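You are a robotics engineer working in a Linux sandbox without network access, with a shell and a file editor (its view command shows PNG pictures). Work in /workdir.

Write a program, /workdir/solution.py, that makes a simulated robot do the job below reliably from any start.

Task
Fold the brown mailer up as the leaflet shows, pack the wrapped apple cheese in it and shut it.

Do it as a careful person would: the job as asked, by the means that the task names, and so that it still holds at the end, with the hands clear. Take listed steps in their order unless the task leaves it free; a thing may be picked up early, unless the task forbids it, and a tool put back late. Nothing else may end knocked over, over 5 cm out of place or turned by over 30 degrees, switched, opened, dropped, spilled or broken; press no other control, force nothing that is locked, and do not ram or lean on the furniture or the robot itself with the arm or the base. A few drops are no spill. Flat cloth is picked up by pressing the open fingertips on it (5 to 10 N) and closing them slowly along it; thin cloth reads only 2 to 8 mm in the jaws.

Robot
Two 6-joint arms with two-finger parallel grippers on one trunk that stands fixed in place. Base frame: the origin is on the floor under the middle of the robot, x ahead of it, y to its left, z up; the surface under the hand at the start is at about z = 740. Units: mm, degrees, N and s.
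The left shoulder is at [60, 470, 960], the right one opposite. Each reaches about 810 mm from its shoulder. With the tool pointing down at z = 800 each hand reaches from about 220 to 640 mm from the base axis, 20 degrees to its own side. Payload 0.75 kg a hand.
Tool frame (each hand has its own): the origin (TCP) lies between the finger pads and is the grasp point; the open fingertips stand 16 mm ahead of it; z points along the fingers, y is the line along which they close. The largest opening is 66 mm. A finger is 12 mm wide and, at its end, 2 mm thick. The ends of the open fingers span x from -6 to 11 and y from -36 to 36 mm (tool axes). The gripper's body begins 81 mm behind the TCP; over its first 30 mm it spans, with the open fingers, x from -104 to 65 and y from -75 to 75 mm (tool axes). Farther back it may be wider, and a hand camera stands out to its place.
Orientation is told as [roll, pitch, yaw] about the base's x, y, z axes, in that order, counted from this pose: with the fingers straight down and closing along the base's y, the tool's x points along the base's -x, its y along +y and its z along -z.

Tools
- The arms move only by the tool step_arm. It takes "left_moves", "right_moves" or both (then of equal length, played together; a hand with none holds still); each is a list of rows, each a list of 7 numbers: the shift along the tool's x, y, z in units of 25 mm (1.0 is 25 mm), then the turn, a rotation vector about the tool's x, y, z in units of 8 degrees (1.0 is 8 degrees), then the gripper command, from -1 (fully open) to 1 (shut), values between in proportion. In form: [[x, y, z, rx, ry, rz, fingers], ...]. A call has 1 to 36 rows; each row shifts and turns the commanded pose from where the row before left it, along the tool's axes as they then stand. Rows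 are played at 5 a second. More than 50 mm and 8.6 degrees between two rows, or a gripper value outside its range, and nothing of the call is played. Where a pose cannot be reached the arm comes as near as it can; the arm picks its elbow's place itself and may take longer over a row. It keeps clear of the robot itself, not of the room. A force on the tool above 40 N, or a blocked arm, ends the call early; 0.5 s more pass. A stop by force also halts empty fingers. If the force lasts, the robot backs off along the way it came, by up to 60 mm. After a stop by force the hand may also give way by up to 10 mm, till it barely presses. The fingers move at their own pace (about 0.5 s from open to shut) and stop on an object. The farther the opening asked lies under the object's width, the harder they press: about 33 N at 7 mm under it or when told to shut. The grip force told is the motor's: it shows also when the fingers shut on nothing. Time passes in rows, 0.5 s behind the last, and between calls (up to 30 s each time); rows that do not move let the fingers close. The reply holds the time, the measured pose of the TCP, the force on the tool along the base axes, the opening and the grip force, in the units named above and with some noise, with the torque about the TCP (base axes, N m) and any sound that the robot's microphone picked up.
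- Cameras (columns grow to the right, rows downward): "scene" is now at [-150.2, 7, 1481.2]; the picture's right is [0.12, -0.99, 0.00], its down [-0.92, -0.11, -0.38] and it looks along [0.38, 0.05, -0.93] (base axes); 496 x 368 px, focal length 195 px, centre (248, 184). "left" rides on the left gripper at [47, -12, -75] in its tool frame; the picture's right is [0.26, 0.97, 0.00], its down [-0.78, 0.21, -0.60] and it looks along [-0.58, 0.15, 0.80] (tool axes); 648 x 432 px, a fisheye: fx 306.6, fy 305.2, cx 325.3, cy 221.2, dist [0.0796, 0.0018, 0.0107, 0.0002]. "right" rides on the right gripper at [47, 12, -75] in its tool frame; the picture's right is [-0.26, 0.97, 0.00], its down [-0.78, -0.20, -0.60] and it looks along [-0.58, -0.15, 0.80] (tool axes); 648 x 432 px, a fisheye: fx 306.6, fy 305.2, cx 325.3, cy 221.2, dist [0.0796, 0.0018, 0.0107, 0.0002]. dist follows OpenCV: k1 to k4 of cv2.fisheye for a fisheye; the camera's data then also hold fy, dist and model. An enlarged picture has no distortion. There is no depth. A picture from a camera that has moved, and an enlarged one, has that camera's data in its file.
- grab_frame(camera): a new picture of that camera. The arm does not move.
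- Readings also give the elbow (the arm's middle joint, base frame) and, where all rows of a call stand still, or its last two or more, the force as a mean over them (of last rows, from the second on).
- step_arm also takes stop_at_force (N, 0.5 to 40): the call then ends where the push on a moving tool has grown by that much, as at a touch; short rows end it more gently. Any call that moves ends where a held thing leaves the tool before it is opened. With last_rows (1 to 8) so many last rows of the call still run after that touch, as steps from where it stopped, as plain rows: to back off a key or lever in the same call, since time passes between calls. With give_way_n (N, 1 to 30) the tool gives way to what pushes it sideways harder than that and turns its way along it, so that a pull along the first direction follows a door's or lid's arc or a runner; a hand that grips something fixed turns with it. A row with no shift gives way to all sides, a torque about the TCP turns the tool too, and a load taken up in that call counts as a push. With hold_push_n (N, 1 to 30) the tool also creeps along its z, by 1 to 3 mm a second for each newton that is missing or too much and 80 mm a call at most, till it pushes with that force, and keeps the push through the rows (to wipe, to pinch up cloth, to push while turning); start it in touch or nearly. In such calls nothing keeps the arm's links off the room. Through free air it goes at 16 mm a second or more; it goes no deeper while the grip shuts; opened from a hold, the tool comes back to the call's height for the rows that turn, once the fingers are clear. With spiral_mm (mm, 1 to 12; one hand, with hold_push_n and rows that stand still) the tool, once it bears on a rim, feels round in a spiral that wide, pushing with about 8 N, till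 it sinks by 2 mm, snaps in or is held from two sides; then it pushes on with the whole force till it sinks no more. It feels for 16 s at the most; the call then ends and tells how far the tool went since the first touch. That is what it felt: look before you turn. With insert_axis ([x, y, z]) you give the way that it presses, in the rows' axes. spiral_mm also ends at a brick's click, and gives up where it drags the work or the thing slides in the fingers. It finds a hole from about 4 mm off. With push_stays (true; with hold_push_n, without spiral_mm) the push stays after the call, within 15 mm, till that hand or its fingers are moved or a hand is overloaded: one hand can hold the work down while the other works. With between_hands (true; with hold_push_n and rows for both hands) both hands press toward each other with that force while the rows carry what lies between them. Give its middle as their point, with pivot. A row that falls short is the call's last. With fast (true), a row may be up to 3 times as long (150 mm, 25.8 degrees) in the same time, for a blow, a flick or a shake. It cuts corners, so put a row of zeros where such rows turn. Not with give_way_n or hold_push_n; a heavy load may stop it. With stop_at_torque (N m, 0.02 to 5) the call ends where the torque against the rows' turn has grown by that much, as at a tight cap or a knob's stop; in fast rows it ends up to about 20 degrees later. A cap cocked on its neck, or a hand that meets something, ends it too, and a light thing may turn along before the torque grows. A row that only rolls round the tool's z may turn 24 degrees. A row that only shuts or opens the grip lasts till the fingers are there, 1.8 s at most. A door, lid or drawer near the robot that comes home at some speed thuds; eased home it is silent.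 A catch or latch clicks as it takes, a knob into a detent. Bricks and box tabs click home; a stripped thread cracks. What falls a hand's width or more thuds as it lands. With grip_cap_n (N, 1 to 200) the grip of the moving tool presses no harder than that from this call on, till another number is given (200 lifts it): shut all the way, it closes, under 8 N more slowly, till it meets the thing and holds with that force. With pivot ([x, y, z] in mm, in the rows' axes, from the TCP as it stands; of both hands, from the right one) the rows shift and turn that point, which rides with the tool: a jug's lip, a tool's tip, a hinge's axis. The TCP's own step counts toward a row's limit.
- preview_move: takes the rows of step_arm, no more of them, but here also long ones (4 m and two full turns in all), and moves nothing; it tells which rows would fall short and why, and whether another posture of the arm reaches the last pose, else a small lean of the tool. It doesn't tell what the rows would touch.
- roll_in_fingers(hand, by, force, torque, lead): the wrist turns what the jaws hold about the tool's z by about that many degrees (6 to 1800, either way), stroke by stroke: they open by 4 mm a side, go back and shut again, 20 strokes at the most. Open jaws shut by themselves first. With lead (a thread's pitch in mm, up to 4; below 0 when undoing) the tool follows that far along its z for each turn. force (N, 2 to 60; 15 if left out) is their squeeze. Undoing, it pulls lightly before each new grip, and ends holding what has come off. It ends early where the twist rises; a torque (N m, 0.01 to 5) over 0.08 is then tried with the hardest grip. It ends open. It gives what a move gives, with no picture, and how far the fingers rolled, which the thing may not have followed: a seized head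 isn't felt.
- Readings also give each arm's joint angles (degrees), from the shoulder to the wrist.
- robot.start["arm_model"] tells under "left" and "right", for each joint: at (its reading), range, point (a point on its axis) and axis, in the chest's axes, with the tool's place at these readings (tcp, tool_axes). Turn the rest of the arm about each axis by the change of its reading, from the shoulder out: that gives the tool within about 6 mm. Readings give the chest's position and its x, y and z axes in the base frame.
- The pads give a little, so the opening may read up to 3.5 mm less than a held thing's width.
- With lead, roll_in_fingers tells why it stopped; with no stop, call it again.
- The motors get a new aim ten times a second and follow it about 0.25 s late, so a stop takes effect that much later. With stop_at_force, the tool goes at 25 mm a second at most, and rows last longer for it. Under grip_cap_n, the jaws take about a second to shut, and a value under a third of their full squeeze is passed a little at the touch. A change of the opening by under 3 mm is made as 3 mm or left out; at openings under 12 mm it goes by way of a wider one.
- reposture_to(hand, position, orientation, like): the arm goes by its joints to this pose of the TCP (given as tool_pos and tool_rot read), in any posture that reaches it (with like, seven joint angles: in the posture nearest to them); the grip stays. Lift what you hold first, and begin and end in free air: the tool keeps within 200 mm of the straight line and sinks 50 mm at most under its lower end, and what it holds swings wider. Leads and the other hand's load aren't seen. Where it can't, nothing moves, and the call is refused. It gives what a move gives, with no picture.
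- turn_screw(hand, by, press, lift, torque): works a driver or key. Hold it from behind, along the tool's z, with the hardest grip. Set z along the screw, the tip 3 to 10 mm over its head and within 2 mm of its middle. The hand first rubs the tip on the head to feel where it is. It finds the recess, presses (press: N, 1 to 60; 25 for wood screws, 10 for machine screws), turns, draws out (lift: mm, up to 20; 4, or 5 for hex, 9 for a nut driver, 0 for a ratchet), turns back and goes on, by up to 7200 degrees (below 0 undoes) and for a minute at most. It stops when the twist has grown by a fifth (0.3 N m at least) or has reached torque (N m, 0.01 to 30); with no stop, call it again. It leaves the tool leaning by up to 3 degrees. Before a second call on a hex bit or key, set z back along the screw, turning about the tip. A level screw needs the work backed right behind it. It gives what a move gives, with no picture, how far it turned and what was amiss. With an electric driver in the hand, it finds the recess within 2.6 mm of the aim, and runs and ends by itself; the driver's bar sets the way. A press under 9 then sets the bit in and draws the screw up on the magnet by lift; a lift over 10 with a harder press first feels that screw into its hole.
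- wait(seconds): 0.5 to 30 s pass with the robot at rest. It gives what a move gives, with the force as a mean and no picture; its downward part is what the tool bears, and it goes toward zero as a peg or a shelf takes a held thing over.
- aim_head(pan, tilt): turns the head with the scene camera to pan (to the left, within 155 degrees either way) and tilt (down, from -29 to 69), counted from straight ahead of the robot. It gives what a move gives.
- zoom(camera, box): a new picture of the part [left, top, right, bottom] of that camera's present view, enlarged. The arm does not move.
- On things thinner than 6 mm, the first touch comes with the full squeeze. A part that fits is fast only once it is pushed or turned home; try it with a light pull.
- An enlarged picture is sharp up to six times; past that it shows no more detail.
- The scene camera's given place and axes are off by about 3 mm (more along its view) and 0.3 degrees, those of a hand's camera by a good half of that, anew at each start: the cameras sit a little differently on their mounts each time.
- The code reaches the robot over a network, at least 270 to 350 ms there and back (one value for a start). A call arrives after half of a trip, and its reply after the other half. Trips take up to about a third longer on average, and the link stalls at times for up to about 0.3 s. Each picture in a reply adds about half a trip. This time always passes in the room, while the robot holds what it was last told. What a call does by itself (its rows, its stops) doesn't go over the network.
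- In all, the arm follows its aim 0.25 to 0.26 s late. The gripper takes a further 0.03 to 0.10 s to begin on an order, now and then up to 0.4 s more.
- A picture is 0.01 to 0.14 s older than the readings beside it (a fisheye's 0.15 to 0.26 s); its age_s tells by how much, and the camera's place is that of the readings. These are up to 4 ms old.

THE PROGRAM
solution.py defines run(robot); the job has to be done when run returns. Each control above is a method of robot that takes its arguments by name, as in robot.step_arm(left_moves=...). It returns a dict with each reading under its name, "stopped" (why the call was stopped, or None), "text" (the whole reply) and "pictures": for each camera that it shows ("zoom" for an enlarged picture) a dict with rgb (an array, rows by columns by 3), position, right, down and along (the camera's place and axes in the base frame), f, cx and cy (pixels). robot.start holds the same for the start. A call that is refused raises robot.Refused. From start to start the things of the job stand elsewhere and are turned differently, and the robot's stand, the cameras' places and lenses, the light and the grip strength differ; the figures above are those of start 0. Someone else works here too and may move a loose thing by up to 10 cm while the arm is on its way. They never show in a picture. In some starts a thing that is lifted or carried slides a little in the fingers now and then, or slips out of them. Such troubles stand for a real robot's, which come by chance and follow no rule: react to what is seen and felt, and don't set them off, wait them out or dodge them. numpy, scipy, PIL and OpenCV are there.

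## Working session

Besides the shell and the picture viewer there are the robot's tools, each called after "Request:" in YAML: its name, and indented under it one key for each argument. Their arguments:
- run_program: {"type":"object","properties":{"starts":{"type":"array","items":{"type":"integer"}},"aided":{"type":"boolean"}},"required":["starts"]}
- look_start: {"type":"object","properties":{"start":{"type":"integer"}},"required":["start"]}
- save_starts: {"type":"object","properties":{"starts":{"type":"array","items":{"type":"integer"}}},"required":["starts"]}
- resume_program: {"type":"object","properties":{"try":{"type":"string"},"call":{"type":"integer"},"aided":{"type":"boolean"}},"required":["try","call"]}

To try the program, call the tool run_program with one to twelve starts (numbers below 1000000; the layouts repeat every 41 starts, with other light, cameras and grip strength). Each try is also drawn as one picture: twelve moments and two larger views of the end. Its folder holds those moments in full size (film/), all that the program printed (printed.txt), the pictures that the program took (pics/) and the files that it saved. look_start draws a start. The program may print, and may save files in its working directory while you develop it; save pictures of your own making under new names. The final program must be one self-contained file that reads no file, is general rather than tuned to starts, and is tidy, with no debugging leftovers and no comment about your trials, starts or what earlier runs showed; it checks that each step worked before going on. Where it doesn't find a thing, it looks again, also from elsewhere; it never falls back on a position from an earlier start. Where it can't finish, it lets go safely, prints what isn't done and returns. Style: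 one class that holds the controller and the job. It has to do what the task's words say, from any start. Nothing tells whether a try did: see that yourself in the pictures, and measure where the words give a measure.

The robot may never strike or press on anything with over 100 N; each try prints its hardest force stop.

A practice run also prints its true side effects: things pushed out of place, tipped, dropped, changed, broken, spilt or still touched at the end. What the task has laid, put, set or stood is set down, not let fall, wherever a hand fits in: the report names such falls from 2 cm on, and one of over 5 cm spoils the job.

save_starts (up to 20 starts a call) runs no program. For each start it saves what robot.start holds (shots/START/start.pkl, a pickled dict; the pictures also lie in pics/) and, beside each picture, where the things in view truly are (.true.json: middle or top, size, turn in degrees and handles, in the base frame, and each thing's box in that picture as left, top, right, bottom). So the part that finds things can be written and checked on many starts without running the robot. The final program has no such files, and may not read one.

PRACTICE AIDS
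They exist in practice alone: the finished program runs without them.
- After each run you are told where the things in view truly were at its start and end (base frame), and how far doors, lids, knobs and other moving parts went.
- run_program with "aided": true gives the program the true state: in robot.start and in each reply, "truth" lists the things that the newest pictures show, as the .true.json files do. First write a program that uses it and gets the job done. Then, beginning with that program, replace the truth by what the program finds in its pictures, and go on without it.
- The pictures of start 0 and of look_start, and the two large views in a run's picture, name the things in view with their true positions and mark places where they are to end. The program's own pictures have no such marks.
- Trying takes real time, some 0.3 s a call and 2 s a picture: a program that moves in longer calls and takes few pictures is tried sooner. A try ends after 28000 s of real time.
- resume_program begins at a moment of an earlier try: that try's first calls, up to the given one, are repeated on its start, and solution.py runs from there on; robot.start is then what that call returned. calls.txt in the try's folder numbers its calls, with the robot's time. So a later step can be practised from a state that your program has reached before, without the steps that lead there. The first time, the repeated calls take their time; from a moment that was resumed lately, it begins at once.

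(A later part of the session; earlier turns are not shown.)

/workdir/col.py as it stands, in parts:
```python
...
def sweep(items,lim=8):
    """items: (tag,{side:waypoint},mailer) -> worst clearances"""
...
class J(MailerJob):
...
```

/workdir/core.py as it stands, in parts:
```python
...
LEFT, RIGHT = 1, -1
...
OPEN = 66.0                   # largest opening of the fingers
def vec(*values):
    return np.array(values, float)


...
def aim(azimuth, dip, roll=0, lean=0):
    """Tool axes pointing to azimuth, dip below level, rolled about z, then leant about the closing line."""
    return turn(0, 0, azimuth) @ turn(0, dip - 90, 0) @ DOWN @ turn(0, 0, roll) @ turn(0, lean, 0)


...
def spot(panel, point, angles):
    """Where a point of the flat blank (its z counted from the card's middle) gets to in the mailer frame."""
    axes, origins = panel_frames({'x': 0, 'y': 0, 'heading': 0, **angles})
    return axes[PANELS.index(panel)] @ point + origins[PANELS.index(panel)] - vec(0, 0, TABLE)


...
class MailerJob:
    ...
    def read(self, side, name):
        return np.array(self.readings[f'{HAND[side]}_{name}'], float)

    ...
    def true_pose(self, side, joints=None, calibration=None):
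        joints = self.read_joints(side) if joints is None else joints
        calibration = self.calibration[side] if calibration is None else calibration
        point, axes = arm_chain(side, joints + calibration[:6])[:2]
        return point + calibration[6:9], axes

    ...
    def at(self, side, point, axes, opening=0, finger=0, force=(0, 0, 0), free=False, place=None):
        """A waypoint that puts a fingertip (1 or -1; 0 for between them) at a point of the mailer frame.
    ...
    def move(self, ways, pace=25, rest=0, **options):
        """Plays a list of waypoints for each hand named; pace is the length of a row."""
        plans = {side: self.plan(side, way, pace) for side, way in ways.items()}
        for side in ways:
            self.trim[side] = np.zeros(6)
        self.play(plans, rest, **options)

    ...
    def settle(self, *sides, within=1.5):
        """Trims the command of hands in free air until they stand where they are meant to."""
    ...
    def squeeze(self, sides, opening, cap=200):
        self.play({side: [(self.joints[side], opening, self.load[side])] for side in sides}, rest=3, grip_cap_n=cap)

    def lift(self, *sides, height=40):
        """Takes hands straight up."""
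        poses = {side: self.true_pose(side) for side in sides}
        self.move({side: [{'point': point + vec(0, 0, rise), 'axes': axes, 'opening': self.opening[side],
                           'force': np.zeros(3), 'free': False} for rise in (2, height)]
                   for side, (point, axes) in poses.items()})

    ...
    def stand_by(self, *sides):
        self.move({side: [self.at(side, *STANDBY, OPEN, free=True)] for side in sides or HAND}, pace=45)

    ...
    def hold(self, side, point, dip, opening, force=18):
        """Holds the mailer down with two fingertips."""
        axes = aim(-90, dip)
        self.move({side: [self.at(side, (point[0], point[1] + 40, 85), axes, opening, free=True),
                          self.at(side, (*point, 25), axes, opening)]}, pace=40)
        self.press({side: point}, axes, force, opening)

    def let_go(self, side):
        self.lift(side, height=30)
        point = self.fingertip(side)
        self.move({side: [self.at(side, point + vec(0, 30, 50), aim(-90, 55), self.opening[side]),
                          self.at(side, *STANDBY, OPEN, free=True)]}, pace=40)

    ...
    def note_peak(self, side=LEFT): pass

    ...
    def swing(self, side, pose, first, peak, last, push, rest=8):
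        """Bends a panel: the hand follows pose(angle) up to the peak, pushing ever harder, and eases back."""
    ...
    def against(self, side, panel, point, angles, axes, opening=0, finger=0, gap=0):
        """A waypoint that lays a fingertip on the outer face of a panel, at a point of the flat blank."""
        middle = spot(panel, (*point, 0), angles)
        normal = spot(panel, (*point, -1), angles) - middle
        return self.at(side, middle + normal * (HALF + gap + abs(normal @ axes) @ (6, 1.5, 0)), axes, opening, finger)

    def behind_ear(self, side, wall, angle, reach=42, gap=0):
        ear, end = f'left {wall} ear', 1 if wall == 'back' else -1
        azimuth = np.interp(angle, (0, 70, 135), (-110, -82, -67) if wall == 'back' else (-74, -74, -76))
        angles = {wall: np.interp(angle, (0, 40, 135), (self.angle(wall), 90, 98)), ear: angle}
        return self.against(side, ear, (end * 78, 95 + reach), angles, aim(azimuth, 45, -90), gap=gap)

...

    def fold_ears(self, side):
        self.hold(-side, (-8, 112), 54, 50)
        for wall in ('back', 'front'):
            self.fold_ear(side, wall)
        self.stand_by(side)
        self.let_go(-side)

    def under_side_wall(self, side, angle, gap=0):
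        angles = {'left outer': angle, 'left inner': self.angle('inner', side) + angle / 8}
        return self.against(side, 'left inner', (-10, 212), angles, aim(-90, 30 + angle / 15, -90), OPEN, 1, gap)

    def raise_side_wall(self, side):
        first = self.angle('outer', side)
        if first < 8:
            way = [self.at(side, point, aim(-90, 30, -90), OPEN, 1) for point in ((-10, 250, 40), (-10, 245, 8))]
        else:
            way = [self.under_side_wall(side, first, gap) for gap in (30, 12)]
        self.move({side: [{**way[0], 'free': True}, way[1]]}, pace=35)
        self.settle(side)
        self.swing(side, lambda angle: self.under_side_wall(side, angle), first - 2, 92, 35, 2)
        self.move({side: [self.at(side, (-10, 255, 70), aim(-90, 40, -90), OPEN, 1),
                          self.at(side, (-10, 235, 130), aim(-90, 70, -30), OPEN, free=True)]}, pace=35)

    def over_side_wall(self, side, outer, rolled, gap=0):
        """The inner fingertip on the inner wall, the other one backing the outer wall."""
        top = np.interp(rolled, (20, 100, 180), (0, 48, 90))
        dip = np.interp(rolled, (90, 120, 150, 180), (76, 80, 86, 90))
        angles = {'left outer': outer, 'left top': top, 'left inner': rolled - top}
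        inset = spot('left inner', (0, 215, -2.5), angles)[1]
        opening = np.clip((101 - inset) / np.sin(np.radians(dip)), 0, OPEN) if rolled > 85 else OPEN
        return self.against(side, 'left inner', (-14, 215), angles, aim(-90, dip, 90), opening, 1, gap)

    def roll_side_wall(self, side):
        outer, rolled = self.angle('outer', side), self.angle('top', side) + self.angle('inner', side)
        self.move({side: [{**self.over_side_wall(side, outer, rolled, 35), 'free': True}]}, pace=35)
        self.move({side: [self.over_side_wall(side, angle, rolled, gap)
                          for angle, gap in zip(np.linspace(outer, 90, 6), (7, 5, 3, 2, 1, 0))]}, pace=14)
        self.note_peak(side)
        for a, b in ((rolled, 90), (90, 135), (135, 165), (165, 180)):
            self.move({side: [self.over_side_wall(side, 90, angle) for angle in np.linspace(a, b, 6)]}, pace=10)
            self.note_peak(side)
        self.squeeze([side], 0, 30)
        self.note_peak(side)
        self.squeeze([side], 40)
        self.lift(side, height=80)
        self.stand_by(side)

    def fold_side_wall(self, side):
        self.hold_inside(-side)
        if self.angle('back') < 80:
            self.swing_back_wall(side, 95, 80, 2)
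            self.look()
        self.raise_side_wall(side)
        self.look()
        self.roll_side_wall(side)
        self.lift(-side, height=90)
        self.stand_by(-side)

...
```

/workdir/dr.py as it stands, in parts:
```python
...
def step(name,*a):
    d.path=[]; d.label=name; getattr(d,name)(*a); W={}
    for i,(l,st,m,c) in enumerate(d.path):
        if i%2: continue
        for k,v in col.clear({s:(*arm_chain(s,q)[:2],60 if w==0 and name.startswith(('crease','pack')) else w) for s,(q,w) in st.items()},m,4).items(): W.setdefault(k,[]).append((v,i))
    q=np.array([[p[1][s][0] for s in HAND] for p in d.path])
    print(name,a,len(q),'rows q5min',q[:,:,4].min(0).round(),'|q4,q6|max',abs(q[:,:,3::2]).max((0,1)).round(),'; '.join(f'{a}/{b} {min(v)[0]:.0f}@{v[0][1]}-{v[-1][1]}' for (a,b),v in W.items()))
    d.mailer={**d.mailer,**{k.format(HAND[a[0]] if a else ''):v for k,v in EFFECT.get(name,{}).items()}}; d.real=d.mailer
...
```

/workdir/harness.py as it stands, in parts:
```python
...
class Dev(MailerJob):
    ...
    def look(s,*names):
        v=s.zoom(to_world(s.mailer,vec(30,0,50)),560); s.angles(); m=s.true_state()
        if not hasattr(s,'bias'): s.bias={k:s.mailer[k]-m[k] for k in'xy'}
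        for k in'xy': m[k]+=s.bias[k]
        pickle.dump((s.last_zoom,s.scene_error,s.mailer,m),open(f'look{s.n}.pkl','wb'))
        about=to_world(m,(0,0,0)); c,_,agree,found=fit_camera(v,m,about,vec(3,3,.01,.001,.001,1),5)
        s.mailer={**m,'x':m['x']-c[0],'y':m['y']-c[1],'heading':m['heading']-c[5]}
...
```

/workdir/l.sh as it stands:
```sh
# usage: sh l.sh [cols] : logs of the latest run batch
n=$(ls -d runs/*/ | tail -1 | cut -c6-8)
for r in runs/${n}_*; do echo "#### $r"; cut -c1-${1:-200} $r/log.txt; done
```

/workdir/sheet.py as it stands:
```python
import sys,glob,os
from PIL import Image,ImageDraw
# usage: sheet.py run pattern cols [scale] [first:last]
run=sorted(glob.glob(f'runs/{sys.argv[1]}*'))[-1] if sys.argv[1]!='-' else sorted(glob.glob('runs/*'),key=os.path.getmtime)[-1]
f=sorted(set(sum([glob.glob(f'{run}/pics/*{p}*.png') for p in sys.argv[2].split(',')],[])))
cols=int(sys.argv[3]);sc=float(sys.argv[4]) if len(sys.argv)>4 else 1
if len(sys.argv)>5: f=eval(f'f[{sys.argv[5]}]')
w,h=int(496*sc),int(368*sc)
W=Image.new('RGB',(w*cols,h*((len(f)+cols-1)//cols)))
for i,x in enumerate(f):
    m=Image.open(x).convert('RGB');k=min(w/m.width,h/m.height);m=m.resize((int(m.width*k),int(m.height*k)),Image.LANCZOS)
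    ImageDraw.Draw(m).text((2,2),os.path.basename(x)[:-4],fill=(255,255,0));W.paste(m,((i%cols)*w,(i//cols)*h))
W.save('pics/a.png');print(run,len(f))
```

Request:
resume_program:
  try: "034_start39"
  call: 279
  aided: true

```text
start 39: the program ran to its end; ended at 601 s after 46 calls; force stops 0; side effects: none; picture: runs/035_start39/film.png
truly, at the start (base frame, mm): brown mailer middle [320.0, 117.0, 741.0], turned -89.0 degrees; wrapped apple cheese middle [266.0, -230.0, 756.0], turned -92.0 degrees; brown mailer inside top [324.0, 117.0, 743.0], turned -89.0 degrees; brown mailer left outer wall middle [316.0, 247.0, 741.0], turned to 0.0 degrees (shut 90.0, open 0.0); brown mailer right inner wall middle [325.0, -82.0, 741.0], turned to 0.0 degrees (shut 90.0, open 0.0); brown mailer back wall middle [413.0, 120.0, 741.0], turned to -0.0 degrees (shut 90.0, open 0.0); brown mailer right wall top middle [324.0, -47.0, 741.0], turned to 0.0 degrees (shut 90.0, open 0.0); brown mailer front wall middle [227.0, 115.0, 741.0], turned to 0.0 degrees (shut 90.0, open 0.0); brown mailer right front ear middle [231.0, -7.0, 741.0], turned to -0.0 degrees (shut 90.0, open 0.0); brown mailer right outer wall middle [323.0, -13.0, 741.0], turned to 0.0 degrees (shut 90.0, open 0.0); brown mailer left back ear middle [408.0, 242.0, 741.0], turned to 0.0 degrees (shut 90.0, open 0.0); brown mailer left wall top middle [315.0, 282.0, 741.0], turned to 0.0 degrees (shut 90.0, open 0.0); brown mailer left front ear middle [225.0, 237.0, 741.0], turned to -0.0 degrees (shut 90.0, open 0.0); brown mailer left inner wall middle [314.0, 316.0, 741.0], turned to 0.0 degrees (shut 90.0, open 0.0); brown mailer right back ear middle [414.0, -3.0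, 741.0], turned to 0.0 degrees (shut 90.0, open 0.0); brown mailer lid middle [504.0, 122.0, 741.0], turned to 0.0 degrees (shut 90.0, open 0.0)
truly, at the end (base frame, mm): brown mailer middle [398.0, 14.0, 741.0], turned -92.0 degrees; wrapped apple cheese middle [592.0, -325.0, 756.0], turned -97.0 degrees; brown mailer inside top [402.0, 13.0, 743.0], turned -92.0 degrees; brown mailer left inner wall middle [404.0, 211.0, 752.0], turned to 18.1 degrees (shut 90.0, open 0.0); brown mailer left wall top middle [403.0, 178.0, 742.0], turned to 0.6 degrees (shut 90.0, open 0.0); brown mailer left outer wall middle [401.0, 144.0, 742.0], turned to 0.0 degrees (shut 90.0, open 0.0); brown mailer right wall top middle [393.0, -127.0, 793.0], turned to 7.8 degrees (shut 90.0, open 0.0); brown mailer left lid wing middle [494.0, 121.0, 861.0], turned to 1.3 degrees (shut 90.0, open 0.0); brown mailer left front ear middle [362.0, 114.0, 775.0], turned to 81.9 degrees (shut 90.0, open 0.0); brown mailer left back ear middle [445.0, 117.0, 777.0], turned to 69.5 degrees (shut 90.0, open 0.0); brown mailer right inner wall middle [394.0, -111.0, 821.0], turned to 66.5 degrees (shut 90.0, open 0.0); brown mailer right outer wall middle [394.0, -105.0, 766.0], turned to 50.5 degrees (shut 90.0, open 0.0); brown mailer right lid wing middle [487.0, -100.0, 861.0], turned to 1.4 degrees (shut 90.0, open 0.0); brown mailer right back ear middle [438.0, -90.0, 778.0], turned to 74.9 degrees (shut 90.0, open 0.0); brown mailer right front ear middle [356.0, -83.0, 775.0], turned to 82.9 degrees (shut 90.0, open 0.0); brown mailer front wall middle [331.0, 16.0, 772.0], turned to 81.6 degrees (shut 90.0, open 0.0)
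truly, parts that move: brown mailer left outer wall turns from 90 (shut) to 0 (open) degrees: 0 at the start, -0.3 to 0.2 on the way, 0 at the end; brown mailer right inner wall turns from 90 (shut) to 0 (open) degrees: 0 at the start, 0 to 113 on the way, 66.5 at the end; brown mailer back wall turns from 90 (shut) to 0 (open) degrees: -0 at the start, -0 to 145.3 on the way, 74.8 at the end; brown mailer right wall top turns from 90 (shut) to 0 (open) degrees: 0 at the start, 0 to 20.1 on the way, 7.8 at the end; brown mailer front wall turns from 90 (shut) to 0 (open) degrees: 0 at the start, 0 to 86.5 on the way, 81.6 at the end; brown mailer right front ear turns from 90 (shut) to 0 (open) degrees: -0 at the start, -16.3 to 148.5 on the way, 82.9 at the end; brown mailer right outer wall turns from 90 (shut) to 0 (open) degrees: 0 at the start, -0.1 to 91 on the way, 50.5 at the end; brown mailer left back ear turns from 90 (shut) to 0 (open) degrees: 0 at the start, -20.6 to 126.3 on the way, 69.5 at the end
```

```bash
cd /workdir && sh l.sh 200 | grep -v ' l tip' | sed 's/Lback ear: 70, //; s/Lfront ear: 82, //; s/Linner: 18, //'; python3 sheet.py - zoom 5 0.64
```

```text
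#### runs/035_start39
resumed at call 279 509.3 509.3
>> fold_side_wall -1
289 r tip [60.2 72.4 85. ] err [ 2.8 -0.4  0.1] F [10.8  2.7 -4.8] w 0.0
   ang 290 {Rinner: 18, back: 92, front: 83, Rfront ear: 83, Rback ear: 70, lid: 3, Rlid wing: 4} [397.0, -4.0, 741.0] -1.0 0
   ang 294 {Rinner: 18, back: 84, front: 83, Rfront ear: 83, Rback ear: 70} [397.0, -4.0, 741.0] -1.0 0
299 r tip [ -8.6  72.3 108.7] err [ 1.1  1.7 -0.8] F [-4.9 -4.4  2.6] w 66.0
   ang 300 {Rinner: 36, back: 74, Rtop: 8, front: 82, Rfront ear: 89, Router: 85, Rback ear: 88} [397.0, -4.0, 741.0] -1.0 0
   ang 303 {Rinner: 22, back: 74, front: 82, Rfront ear: 83, Router: 44, Rback ear: 70} [397.0, -4.0, 741.0] -1.0 0
305 r tip [-12.6  84.4 113.3] err [ 1.5 -2.5 -2.1] F [-6.1 -7.5  0.7] w 66.0
   ang 306 {Rinner: 28, back: 72, Rtop: 4, front: 82, Rfront ear: 89, Router: 86, Rback ear: 88} [397.0, -4.0, 741.0] -1.0 0
307 r tip [-9.8 47.  71.8] err [ 4.2 -0.4  0.3] F [-6.3 -7.1  2.6] w 56.1
   ang 308 {Rinner: 75, back: 72, Rtop: 14, front: 82, Rfront ear: 93, Router: 91, Rback ear: 92} [397.0, -4.0, 741.0] -1.0 0
309 r tip [-8.1 54.3 45.6] err [5.8 2.1 9.2] F [-6.9 -9.6 11.8] w 44.9
   ang 310 {Rinner: 109, back: 72, Rtop: 13, front: 82, Rfront ear: 95, Router: 91, Rback ear: 92} [397.0, -4.0, 741.0] -1.0 0
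311 r tip [-8.3 56.7 41.8] err [ 5.6 10.3 19.7] F [-7.5 -8.4 19.1] w 41.9
   ang 312 {Rinner: 110, back: 72, Rtop: 16, front: 82, Rfront ear: 94, Router: 91, Rback ear: 92} [397.0, -4.0, 741.0] -1.0 0
313 r tip [-8.3 58.8 41. ] err [ 5.5 14.8 22.3] F [-6.  -5.5 20.4] w 40.3
   ang 314 {Rinner: 111, back: 73, Rtop: 18, front: 82, Rfront ear: 90, Router: 90, Rback ear: 89} [397.0, -4.0, 741.0] -1.0 0
315 r tip [-8.5 59.7 40. ] err [ 5.3 14.2 21.4] F [-6.1 -5.3 18.9] w 39.9
   ang 316 {Rinner: 113, back: 74, Rtop: 18, front: 82, Rfront ear: 90, Router: 90, Rback ear: 89} [397.0, -4.0, 741.0] -1.0 0
   ! 318 stopped in row 4 (right hand): the held thing left the tool; the commanded pose is now the measured one
STOP stopped in row 4 (right hand): the held thing left the tool;
   ang 324 {Rinner: 66, back: 75, Rtop: 8, front: 82, Rfront ear: 83, Router: 50, Rback ear: 75} [398.0, 14.0, 741.0] -2.0 0
== fold_side_wall: call 325 t 601.2 393.4 10.1 -1.9
runs/035_start39 11
```

View /workdir/pics/a.png

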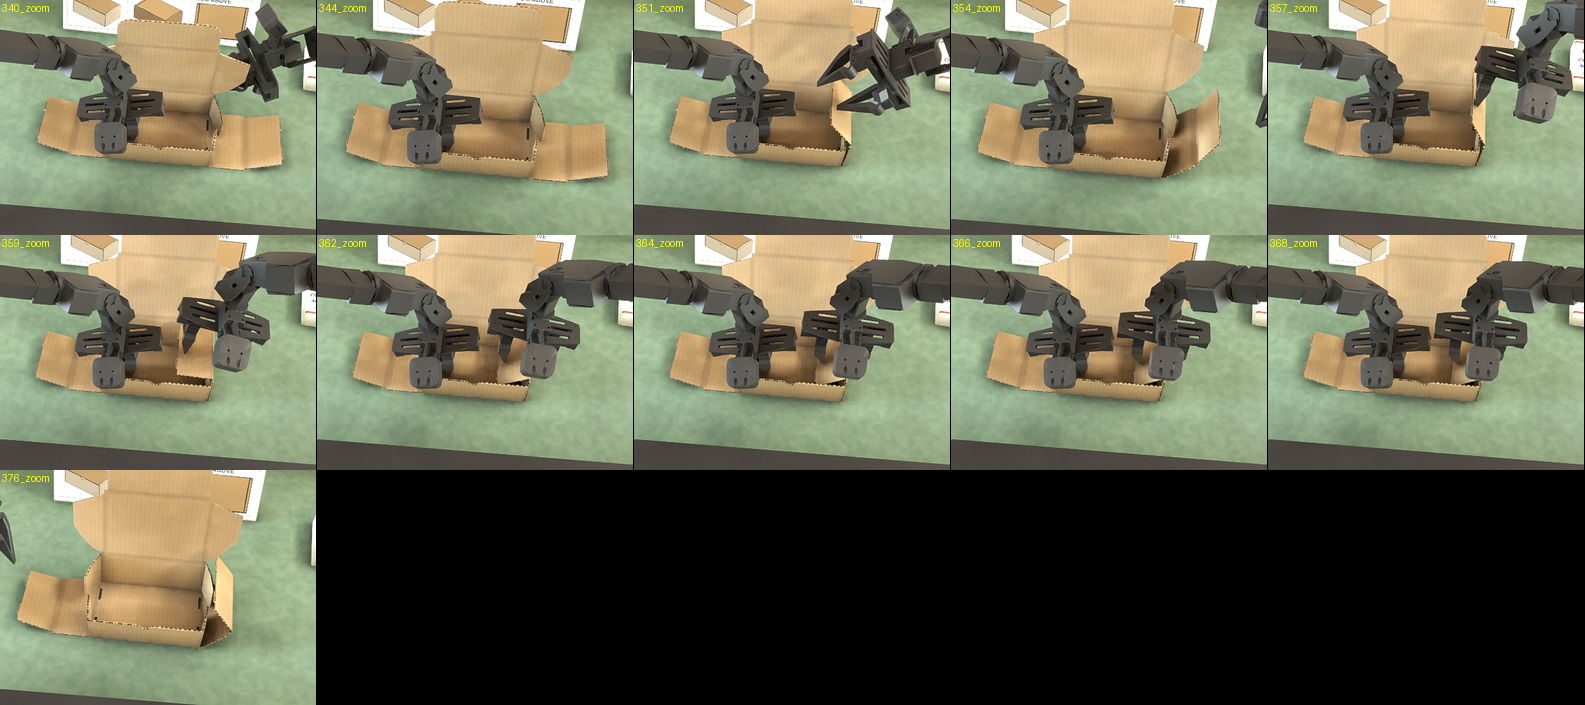

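```bash
cd /workdir
python3 - <<'E'
s=open('core.py').read()
a=s.index("    def behind_ear("); b=s.index("    def fold_ears(")
s=s[:a]+'''    def behind_ear(self, side, wall, angle, gap=0):
        ear, end = f'left {wall} ear', 1 if wall == 'back' else -1
        azimuth = np.interp(angle, (0, 70, 150), (-108, -82, -64)) if wall == 'back' else -75
        angles = {wall: np.interp(angle, (0, 40, 135), (self.angle(wall), 90, 84 if wall == 'back' else 98)), ear: angle}
        return self.against(side, ear, (end * 78, 137), angles, aim(azimuth, 45, -90), gap=gap)

    def fold_ear(self, side, wall):
        first = self.angle(f'{wall} ear', side)
        start = self.behind_ear(side, wall, first, 12)
        self.move({side: [{**start, 'point': start['point'] - 65 * start['axes'][:, 2], 'free': True}, start]}, pace=35)
        self.swing(side, lambda angle: self.behind_ear(side, wall, angle), first, 156 if wall == 'back' else 132, 70, 3, 12)
        self.move({side: [self.at(side, (0, 175, 60), aim(-85, 45, -90))]})

'''+s[b:]
a=s.index("    def raise_side_wall("); b=s.index("    def fold_side_wall(")
s=s[:a]+'''    def raise_side_wall(self, side):
        first = self.angle('outer', side)
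        if first < 8:
            way = [self.at(side, point, aim(-90, 30, -90), OPEN, 1) for point in ((-10, 250, 40), (-10, 245, 8))]
        else:
            way = [self.under_side_wall(side, first, gap) for gap in (30, 12)]
        self.move({side: [{**way[0], 'free': True}, way[1]]}, pace=35)
        self.settle(side)
        self.swing(side, lambda angle: self.under_side_wall(side, angle), first - 2, 90, 36, 2)

    def crease_wall_top(self, side):
        """Takes the side wall by its faces down to its top crease and bends it there."""
        def grip(outer, dip, opening, gap=0):
            return self.against(side, 'left outer', (-12, 159), {'left outer': outer}, aim(-90, dip, -90), opening, 1, gap)

        self.move({side: [grip(44, 42, OPEN, 14), grip(44, 46, OPEN)]})
        self.move({side: [grip(46, 46, 12)]}, pace=10, rest=2)
        self.move({side: [{**grip(46, 46, 3), 'opening': 0}]}, rest=5, grip_cap_n=25)
        self.note_peak(side)
        self.move({side: [{**grip(outer, dip, 5), 'opening': 0} for outer, dip in ((42, 56), (32, 70), (20, 80))]}, pace=10, rest=6)
        self.note_peak(side)
        self.move({side: [{**grip(44, 74, 5), 'opening': 0}]}, pace=12)
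        self.squeeze([side], OPEN)
        point, axes = self.true_pose(side)
        self.move({side: [{**grip(44, 74, OPEN), 'point': point - 90 * axes[:, 2]}]})

    def over_side_wall(self, side, outer, rolled, gap=0):
        """The inner fingertip on the inner wall, the other one backing the outer wall."""
        top = np.interp(rolled, (20, 50, 125, 180), (0, 25, 85, 90))
        dip = np.interp(rolled, (90, 120, 150, 180), (76, 80, 86, 90))
        angles = {'left outer': outer, 'left top': top, 'left inner': rolled - top}
        inset = spot('left inner', (0, 215, -2.5), angles)[1]
        opening = np.clip((101 - inset) / np.sin(np.radians(dip)), 0, OPEN) if rolled > 85 else OPEN
        return self.against(side, 'left inner', (-16, 215), angles, aim(-90, dip, 90), opening, 1, gap)

    def roll_side_wall(self, side):
        outer, rolled = self.angle('outer', side), self.angle('top', side) + self.angle('inner', side)
        start = self.over_side_wall(side, outer, rolled, 25)
        self.move({side: [{**start, 'point': start['point'] + vec(0, 0, 35), 'free': True}, start]}, pace=35)
        self.move({side: [self.over_side_wall(side, angle, rolled, gap)
                          for angle, gap in zip(np.linspace(outer, 90, 6), (4, 3, 2, 1, 0, 0))]}, pace=14)
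        for a, b in ((rolled, 100), (100, 140), (140, 165), (165, 180)):
            self.move({side: [self.over_side_wall(side, 90, angle) for angle in np.linspace(a, b, 6)]}, pace=10)
            self.note_peak(side)
        self.squeeze([side], 0, 200)
        self.note_peak(side)
        self.squeeze([side], min(self.read(side, 'width') + 20, OPEN))
        self.lift(side, height=80)
        self.stand_by(side)

'''+s[b:]
s=s.replace("""        self.raise_side_wall(side)
        self.look()
""","""        self.raise_side_wall(side)
        self.crease_wall_top(side)
        self.look()
""")
open('core.py','w').write(s)
E
cat > solution.py <<'E'
import sys; sys.path.insert(0,'/workdir')
from harness import *
class D(Dev):
    def back_ear(s,side):
        s.hold(-side,(-8,112),54,50); s.fold_ear(side,'back'); s.stand_by(side); s.let_go(-side)
@guard
def run(robot):
    d=Dev(robot,'034_start39')
    d.back_ear=lambda side:D.back_ear(d,side)
    d.step('back_ear',RIGHT); d.step('fold_side_wall',RIGHT)
E
python3 dr.py 392 "{'front':83,'back':69,'left inner':18,'right inner':18,'right back ear':70}" | cut -c1-500
cat > t8.py <<'E'
from col import *
j=J(390); j.mailer.update({'back':83,'front':85,'left inner':18,'right inner':18})
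h=j.at(RIGHT,(-8,112,8),aim(-90,54),50)
sweep([(a,{LEFT:j.behind_ear(LEFT,'back',a),RIGHT:h},{**j.mailer,'back':np.interp(a,(0,40,135),(83,90,78)),'left back ear':a}) for a in range(-10,160,15)],12)
E
python3 t8.py
```

```text
back_ear (-1,) 84 rows q5min [31. 17.] |q4,q6|max [115. 114.] r.fin-1/right back ear -1@30-52; r.fin+1/right back ear -1@32-50
fold_side_wall (-1,) 293 rows q5min [43. 32.] |q4,q6|max [ 86. 162.] r.fin-1/right wing -1@58-72; r.fin-1/lid -1@62-70; r.fin+1/lid -1@64-70; r.fin+1/right wing -1@64-70; r.rail/right wing -1@64-68; r.fin+1/right inner -1@98-182; r.fin-1/right inner -1@134-144; r.fin-1/right top -1@140-144; r.fin-1/right outer 2@142-142; r.fin+1/right top 2@144-144
   {'l': 'q5 17..59 q4 55..115 q6 -43..-30', 'r': 'q5 31..31 q4 69..69 q6 -114..-114'}
   l.fin+1/left back ear -1@-10-155; l.fin-1/left back ear -1@-10-155; l.rail/left wing 2@-10-50; r.fin-1/right front ear 7@-10-155; l.rail/left inner 11@65-80; l.d405/left wing 4@140-155
```

```bash
cd /workdir && ls && cat solution.py && cat harness.py && wc -l core.py
```

```text
__pycache__
col.py
core.py
dev.py
dr.py
dry.py
fitk.py
fr.py
geo.py
geo2.py
harness.py
he.pkl
he.py
he2.py
he3.py
l.sh
pics
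runs
sheet.py
shots
solution.py
start0
survey.py
t1.py
t2.py
t3.py
t4.py
t5.py
t6.py
t7.py
t8.py
top.py
vis.py
import sys; sys.path.insert(0,'/workdir')
from harness import *
class D(Dev):
    def back_ear(s,side):
        s.hold(-side,(-8,112),54,50); s.fold_ear(side,'back'); s.stand_by(side); s.let_go(-side)
@guard
def run(robot):
    d=Dev(robot,'034_start39')
    d.back_ear=lambda side:D.back_ear(d,side)
    d.step('back_ear',RIGHT); d.step('fold_side_wall',RIGHT)
import sys,pickle,glob,builtins,traceback,time
import numpy as np, core
from core import *
np.set_printoptions(precision=1,suppress=True,linewidth=200)
_f=[]
def log(*a):
    if not _f: _f.append(open('log.txt','w'))
    builtins.print(*[f'{x:.1f}' if isinstance(x,(float,np.floating)) else {k:round(float(v),1) if isinstance(v,(float,np.floating)) else v for k,v in x.items()} if isinstance(x,dict) else x for x in a],file=_f[0],flush=True)
core.print=log
class Dev(MailerJob):
    def __init__(s,robot,run=None):
        s.n=0; s.truth={}; s.rec=[]
        if run is None: super().__init__(robot)
        else:
            snaps=[pickle.load(open(f,'rb')) for f in glob.glob(f'/workdir/runs/{run}/snap*.pkl')]
            sn=min(snaps,key=lambda x:abs(x['readings']['time_s']-robot.start.get('time_s',x['readings']['time_s'])))
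            s.__dict__.update(sn); s.robot=robot; s.rec=[]; log('resumed at call',s.n,s.readings['time_s'],robot.start.get('time_s'))
        s.note(robot.start)
    def note(s,r):
        for t in r.get('truth') or []: s.truth[t['name'].replace('brown mailer','').strip() or 'base']=t
    def call(s,tool,**a):
        s.n+=1; r=super().call(tool,**a); s.note(r)
        if tool=='zoom': s.last_zoom=r['pictures']['zoom']
        if tool in('step_arm','reposture_to'):
            extra=[l[:170] for l in r['text'].split('\n') if l.strip() and not l.startswith(('left_','right_','time_s','chest','head pan','truth')) and 'joints allow' not in l and 'stops so far' not in l]
            if r['stopped'] or extra: log('   !',s.n,r['stopped'] or extra)
        return r
    def snap(s,name):
        s.call('wait',seconds=0.5)
        d={k:v for k,v in s.__dict__.items() if k not in('robot','rec')}; d['readings']={k:v for k,v in s.readings.items() if k!='pictures'}
        pickle.dump(d,open(f'snap{s.n}.pkl','wb')); log(f'== {name}: call {s.n} t {s.readings["time_s"]}',*[s.mailer[k] for k in('x','y','heading')])
    def sight(s,side):
        b=s.true_pose(side); ok=super().sight(side); a=s.true_pose(side)
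        log('sight',HAND[side],ok,a[0]-b[0],turn_of(a[1]@b[1].T),s.calibration[side]); return ok
    def say(s,side,finger=0,*more):
        m=s.true_pose(side,s.joints[side])[0]
        log(s.n,HAND[side][0],'tip',s.fingertip(side,finger),'err',s.true_pose(side)[0]-m,'F',s.read(side,'contact_force'),'w',s.read(side,'width'),*more)
    def shot(s,P=(20,0,40),size=420):
        v=s.zoom(to_world(s.mailer,vec(*P)),size); s.angles(); return v
    def angles(s):
        b=s.truth.get('base')
        if b: log('   ang',s.n,{k.replace(' wall','').replace('left ','L').replace('right ','R'):round(t['now']) for k,t in s.truth.items() if 'now' in t and abs(t['now'])>1.5 and 'switch' not in k}.__repr__().replace("'",''),b['centre'],b['yaw']+90,b['tilt'])
    def true_state(s):
        b=s.truth['base']; m={'x':b['centre'][0],'y':b['centre'][1],'heading':b['yaw']+90}
        for k,t in s.truth.items():
            if 'now' in t and 'switch' not in k: m[k.replace('wall top','top').replace(' wall','').replace('lid wing','wing').replace(' flap','')]=t['now']
        return m
    def note_crease(s,sides,f,shot=False):
        for side in sides: s.say(side,f,s.fingertip(side,-f),s.read(side,'grip_force'))
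        if shot: s.shot(size=600)
    def note_peak(s,side=LEFT):
        s.say(side,1); s.say(-side)
        s.shot(size=600)
    def look(s,*names):
        v=s.zoom(to_world(s.mailer,vec(30,0,50)),560); s.angles(); m=s.true_state()
        if not hasattr(s,'bias'): s.bias={k:s.mailer[k]-m[k] for k in'xy'}
        for k in'xy': m[k]+=s.bias[k]
        pickle.dump((s.last_zoom,s.scene_error,s.mailer,m),open(f'look{s.n}.pkl','wb'))
        about=to_world(m,(0,0,0)); c,_,agree,found=fit_camera(v,m,about,vec(3,3,.01,.001,.001,1),5)
        s.mailer={**m,'x':m['x']-c[0],'y':m['y']-c[1],'heading':m['heading']-c[5]}
    def step(s,name,*a):
        log('>>',name,*a[:1])
        try: getattr(s,name)(*a)
        except Stopped as e: log('STOP',str(e)[:60]); s.recover()
        s.look(); s.snap(name)
    def stages(s,*names):
        for n in names:
            getattr(s,n)(); s.snap(n)
def guard(f):
    def run(robot):
        try: f(robot)
        except Exception: log(traceback.format_exc()[-900:])
    return run
1024 core.py
```

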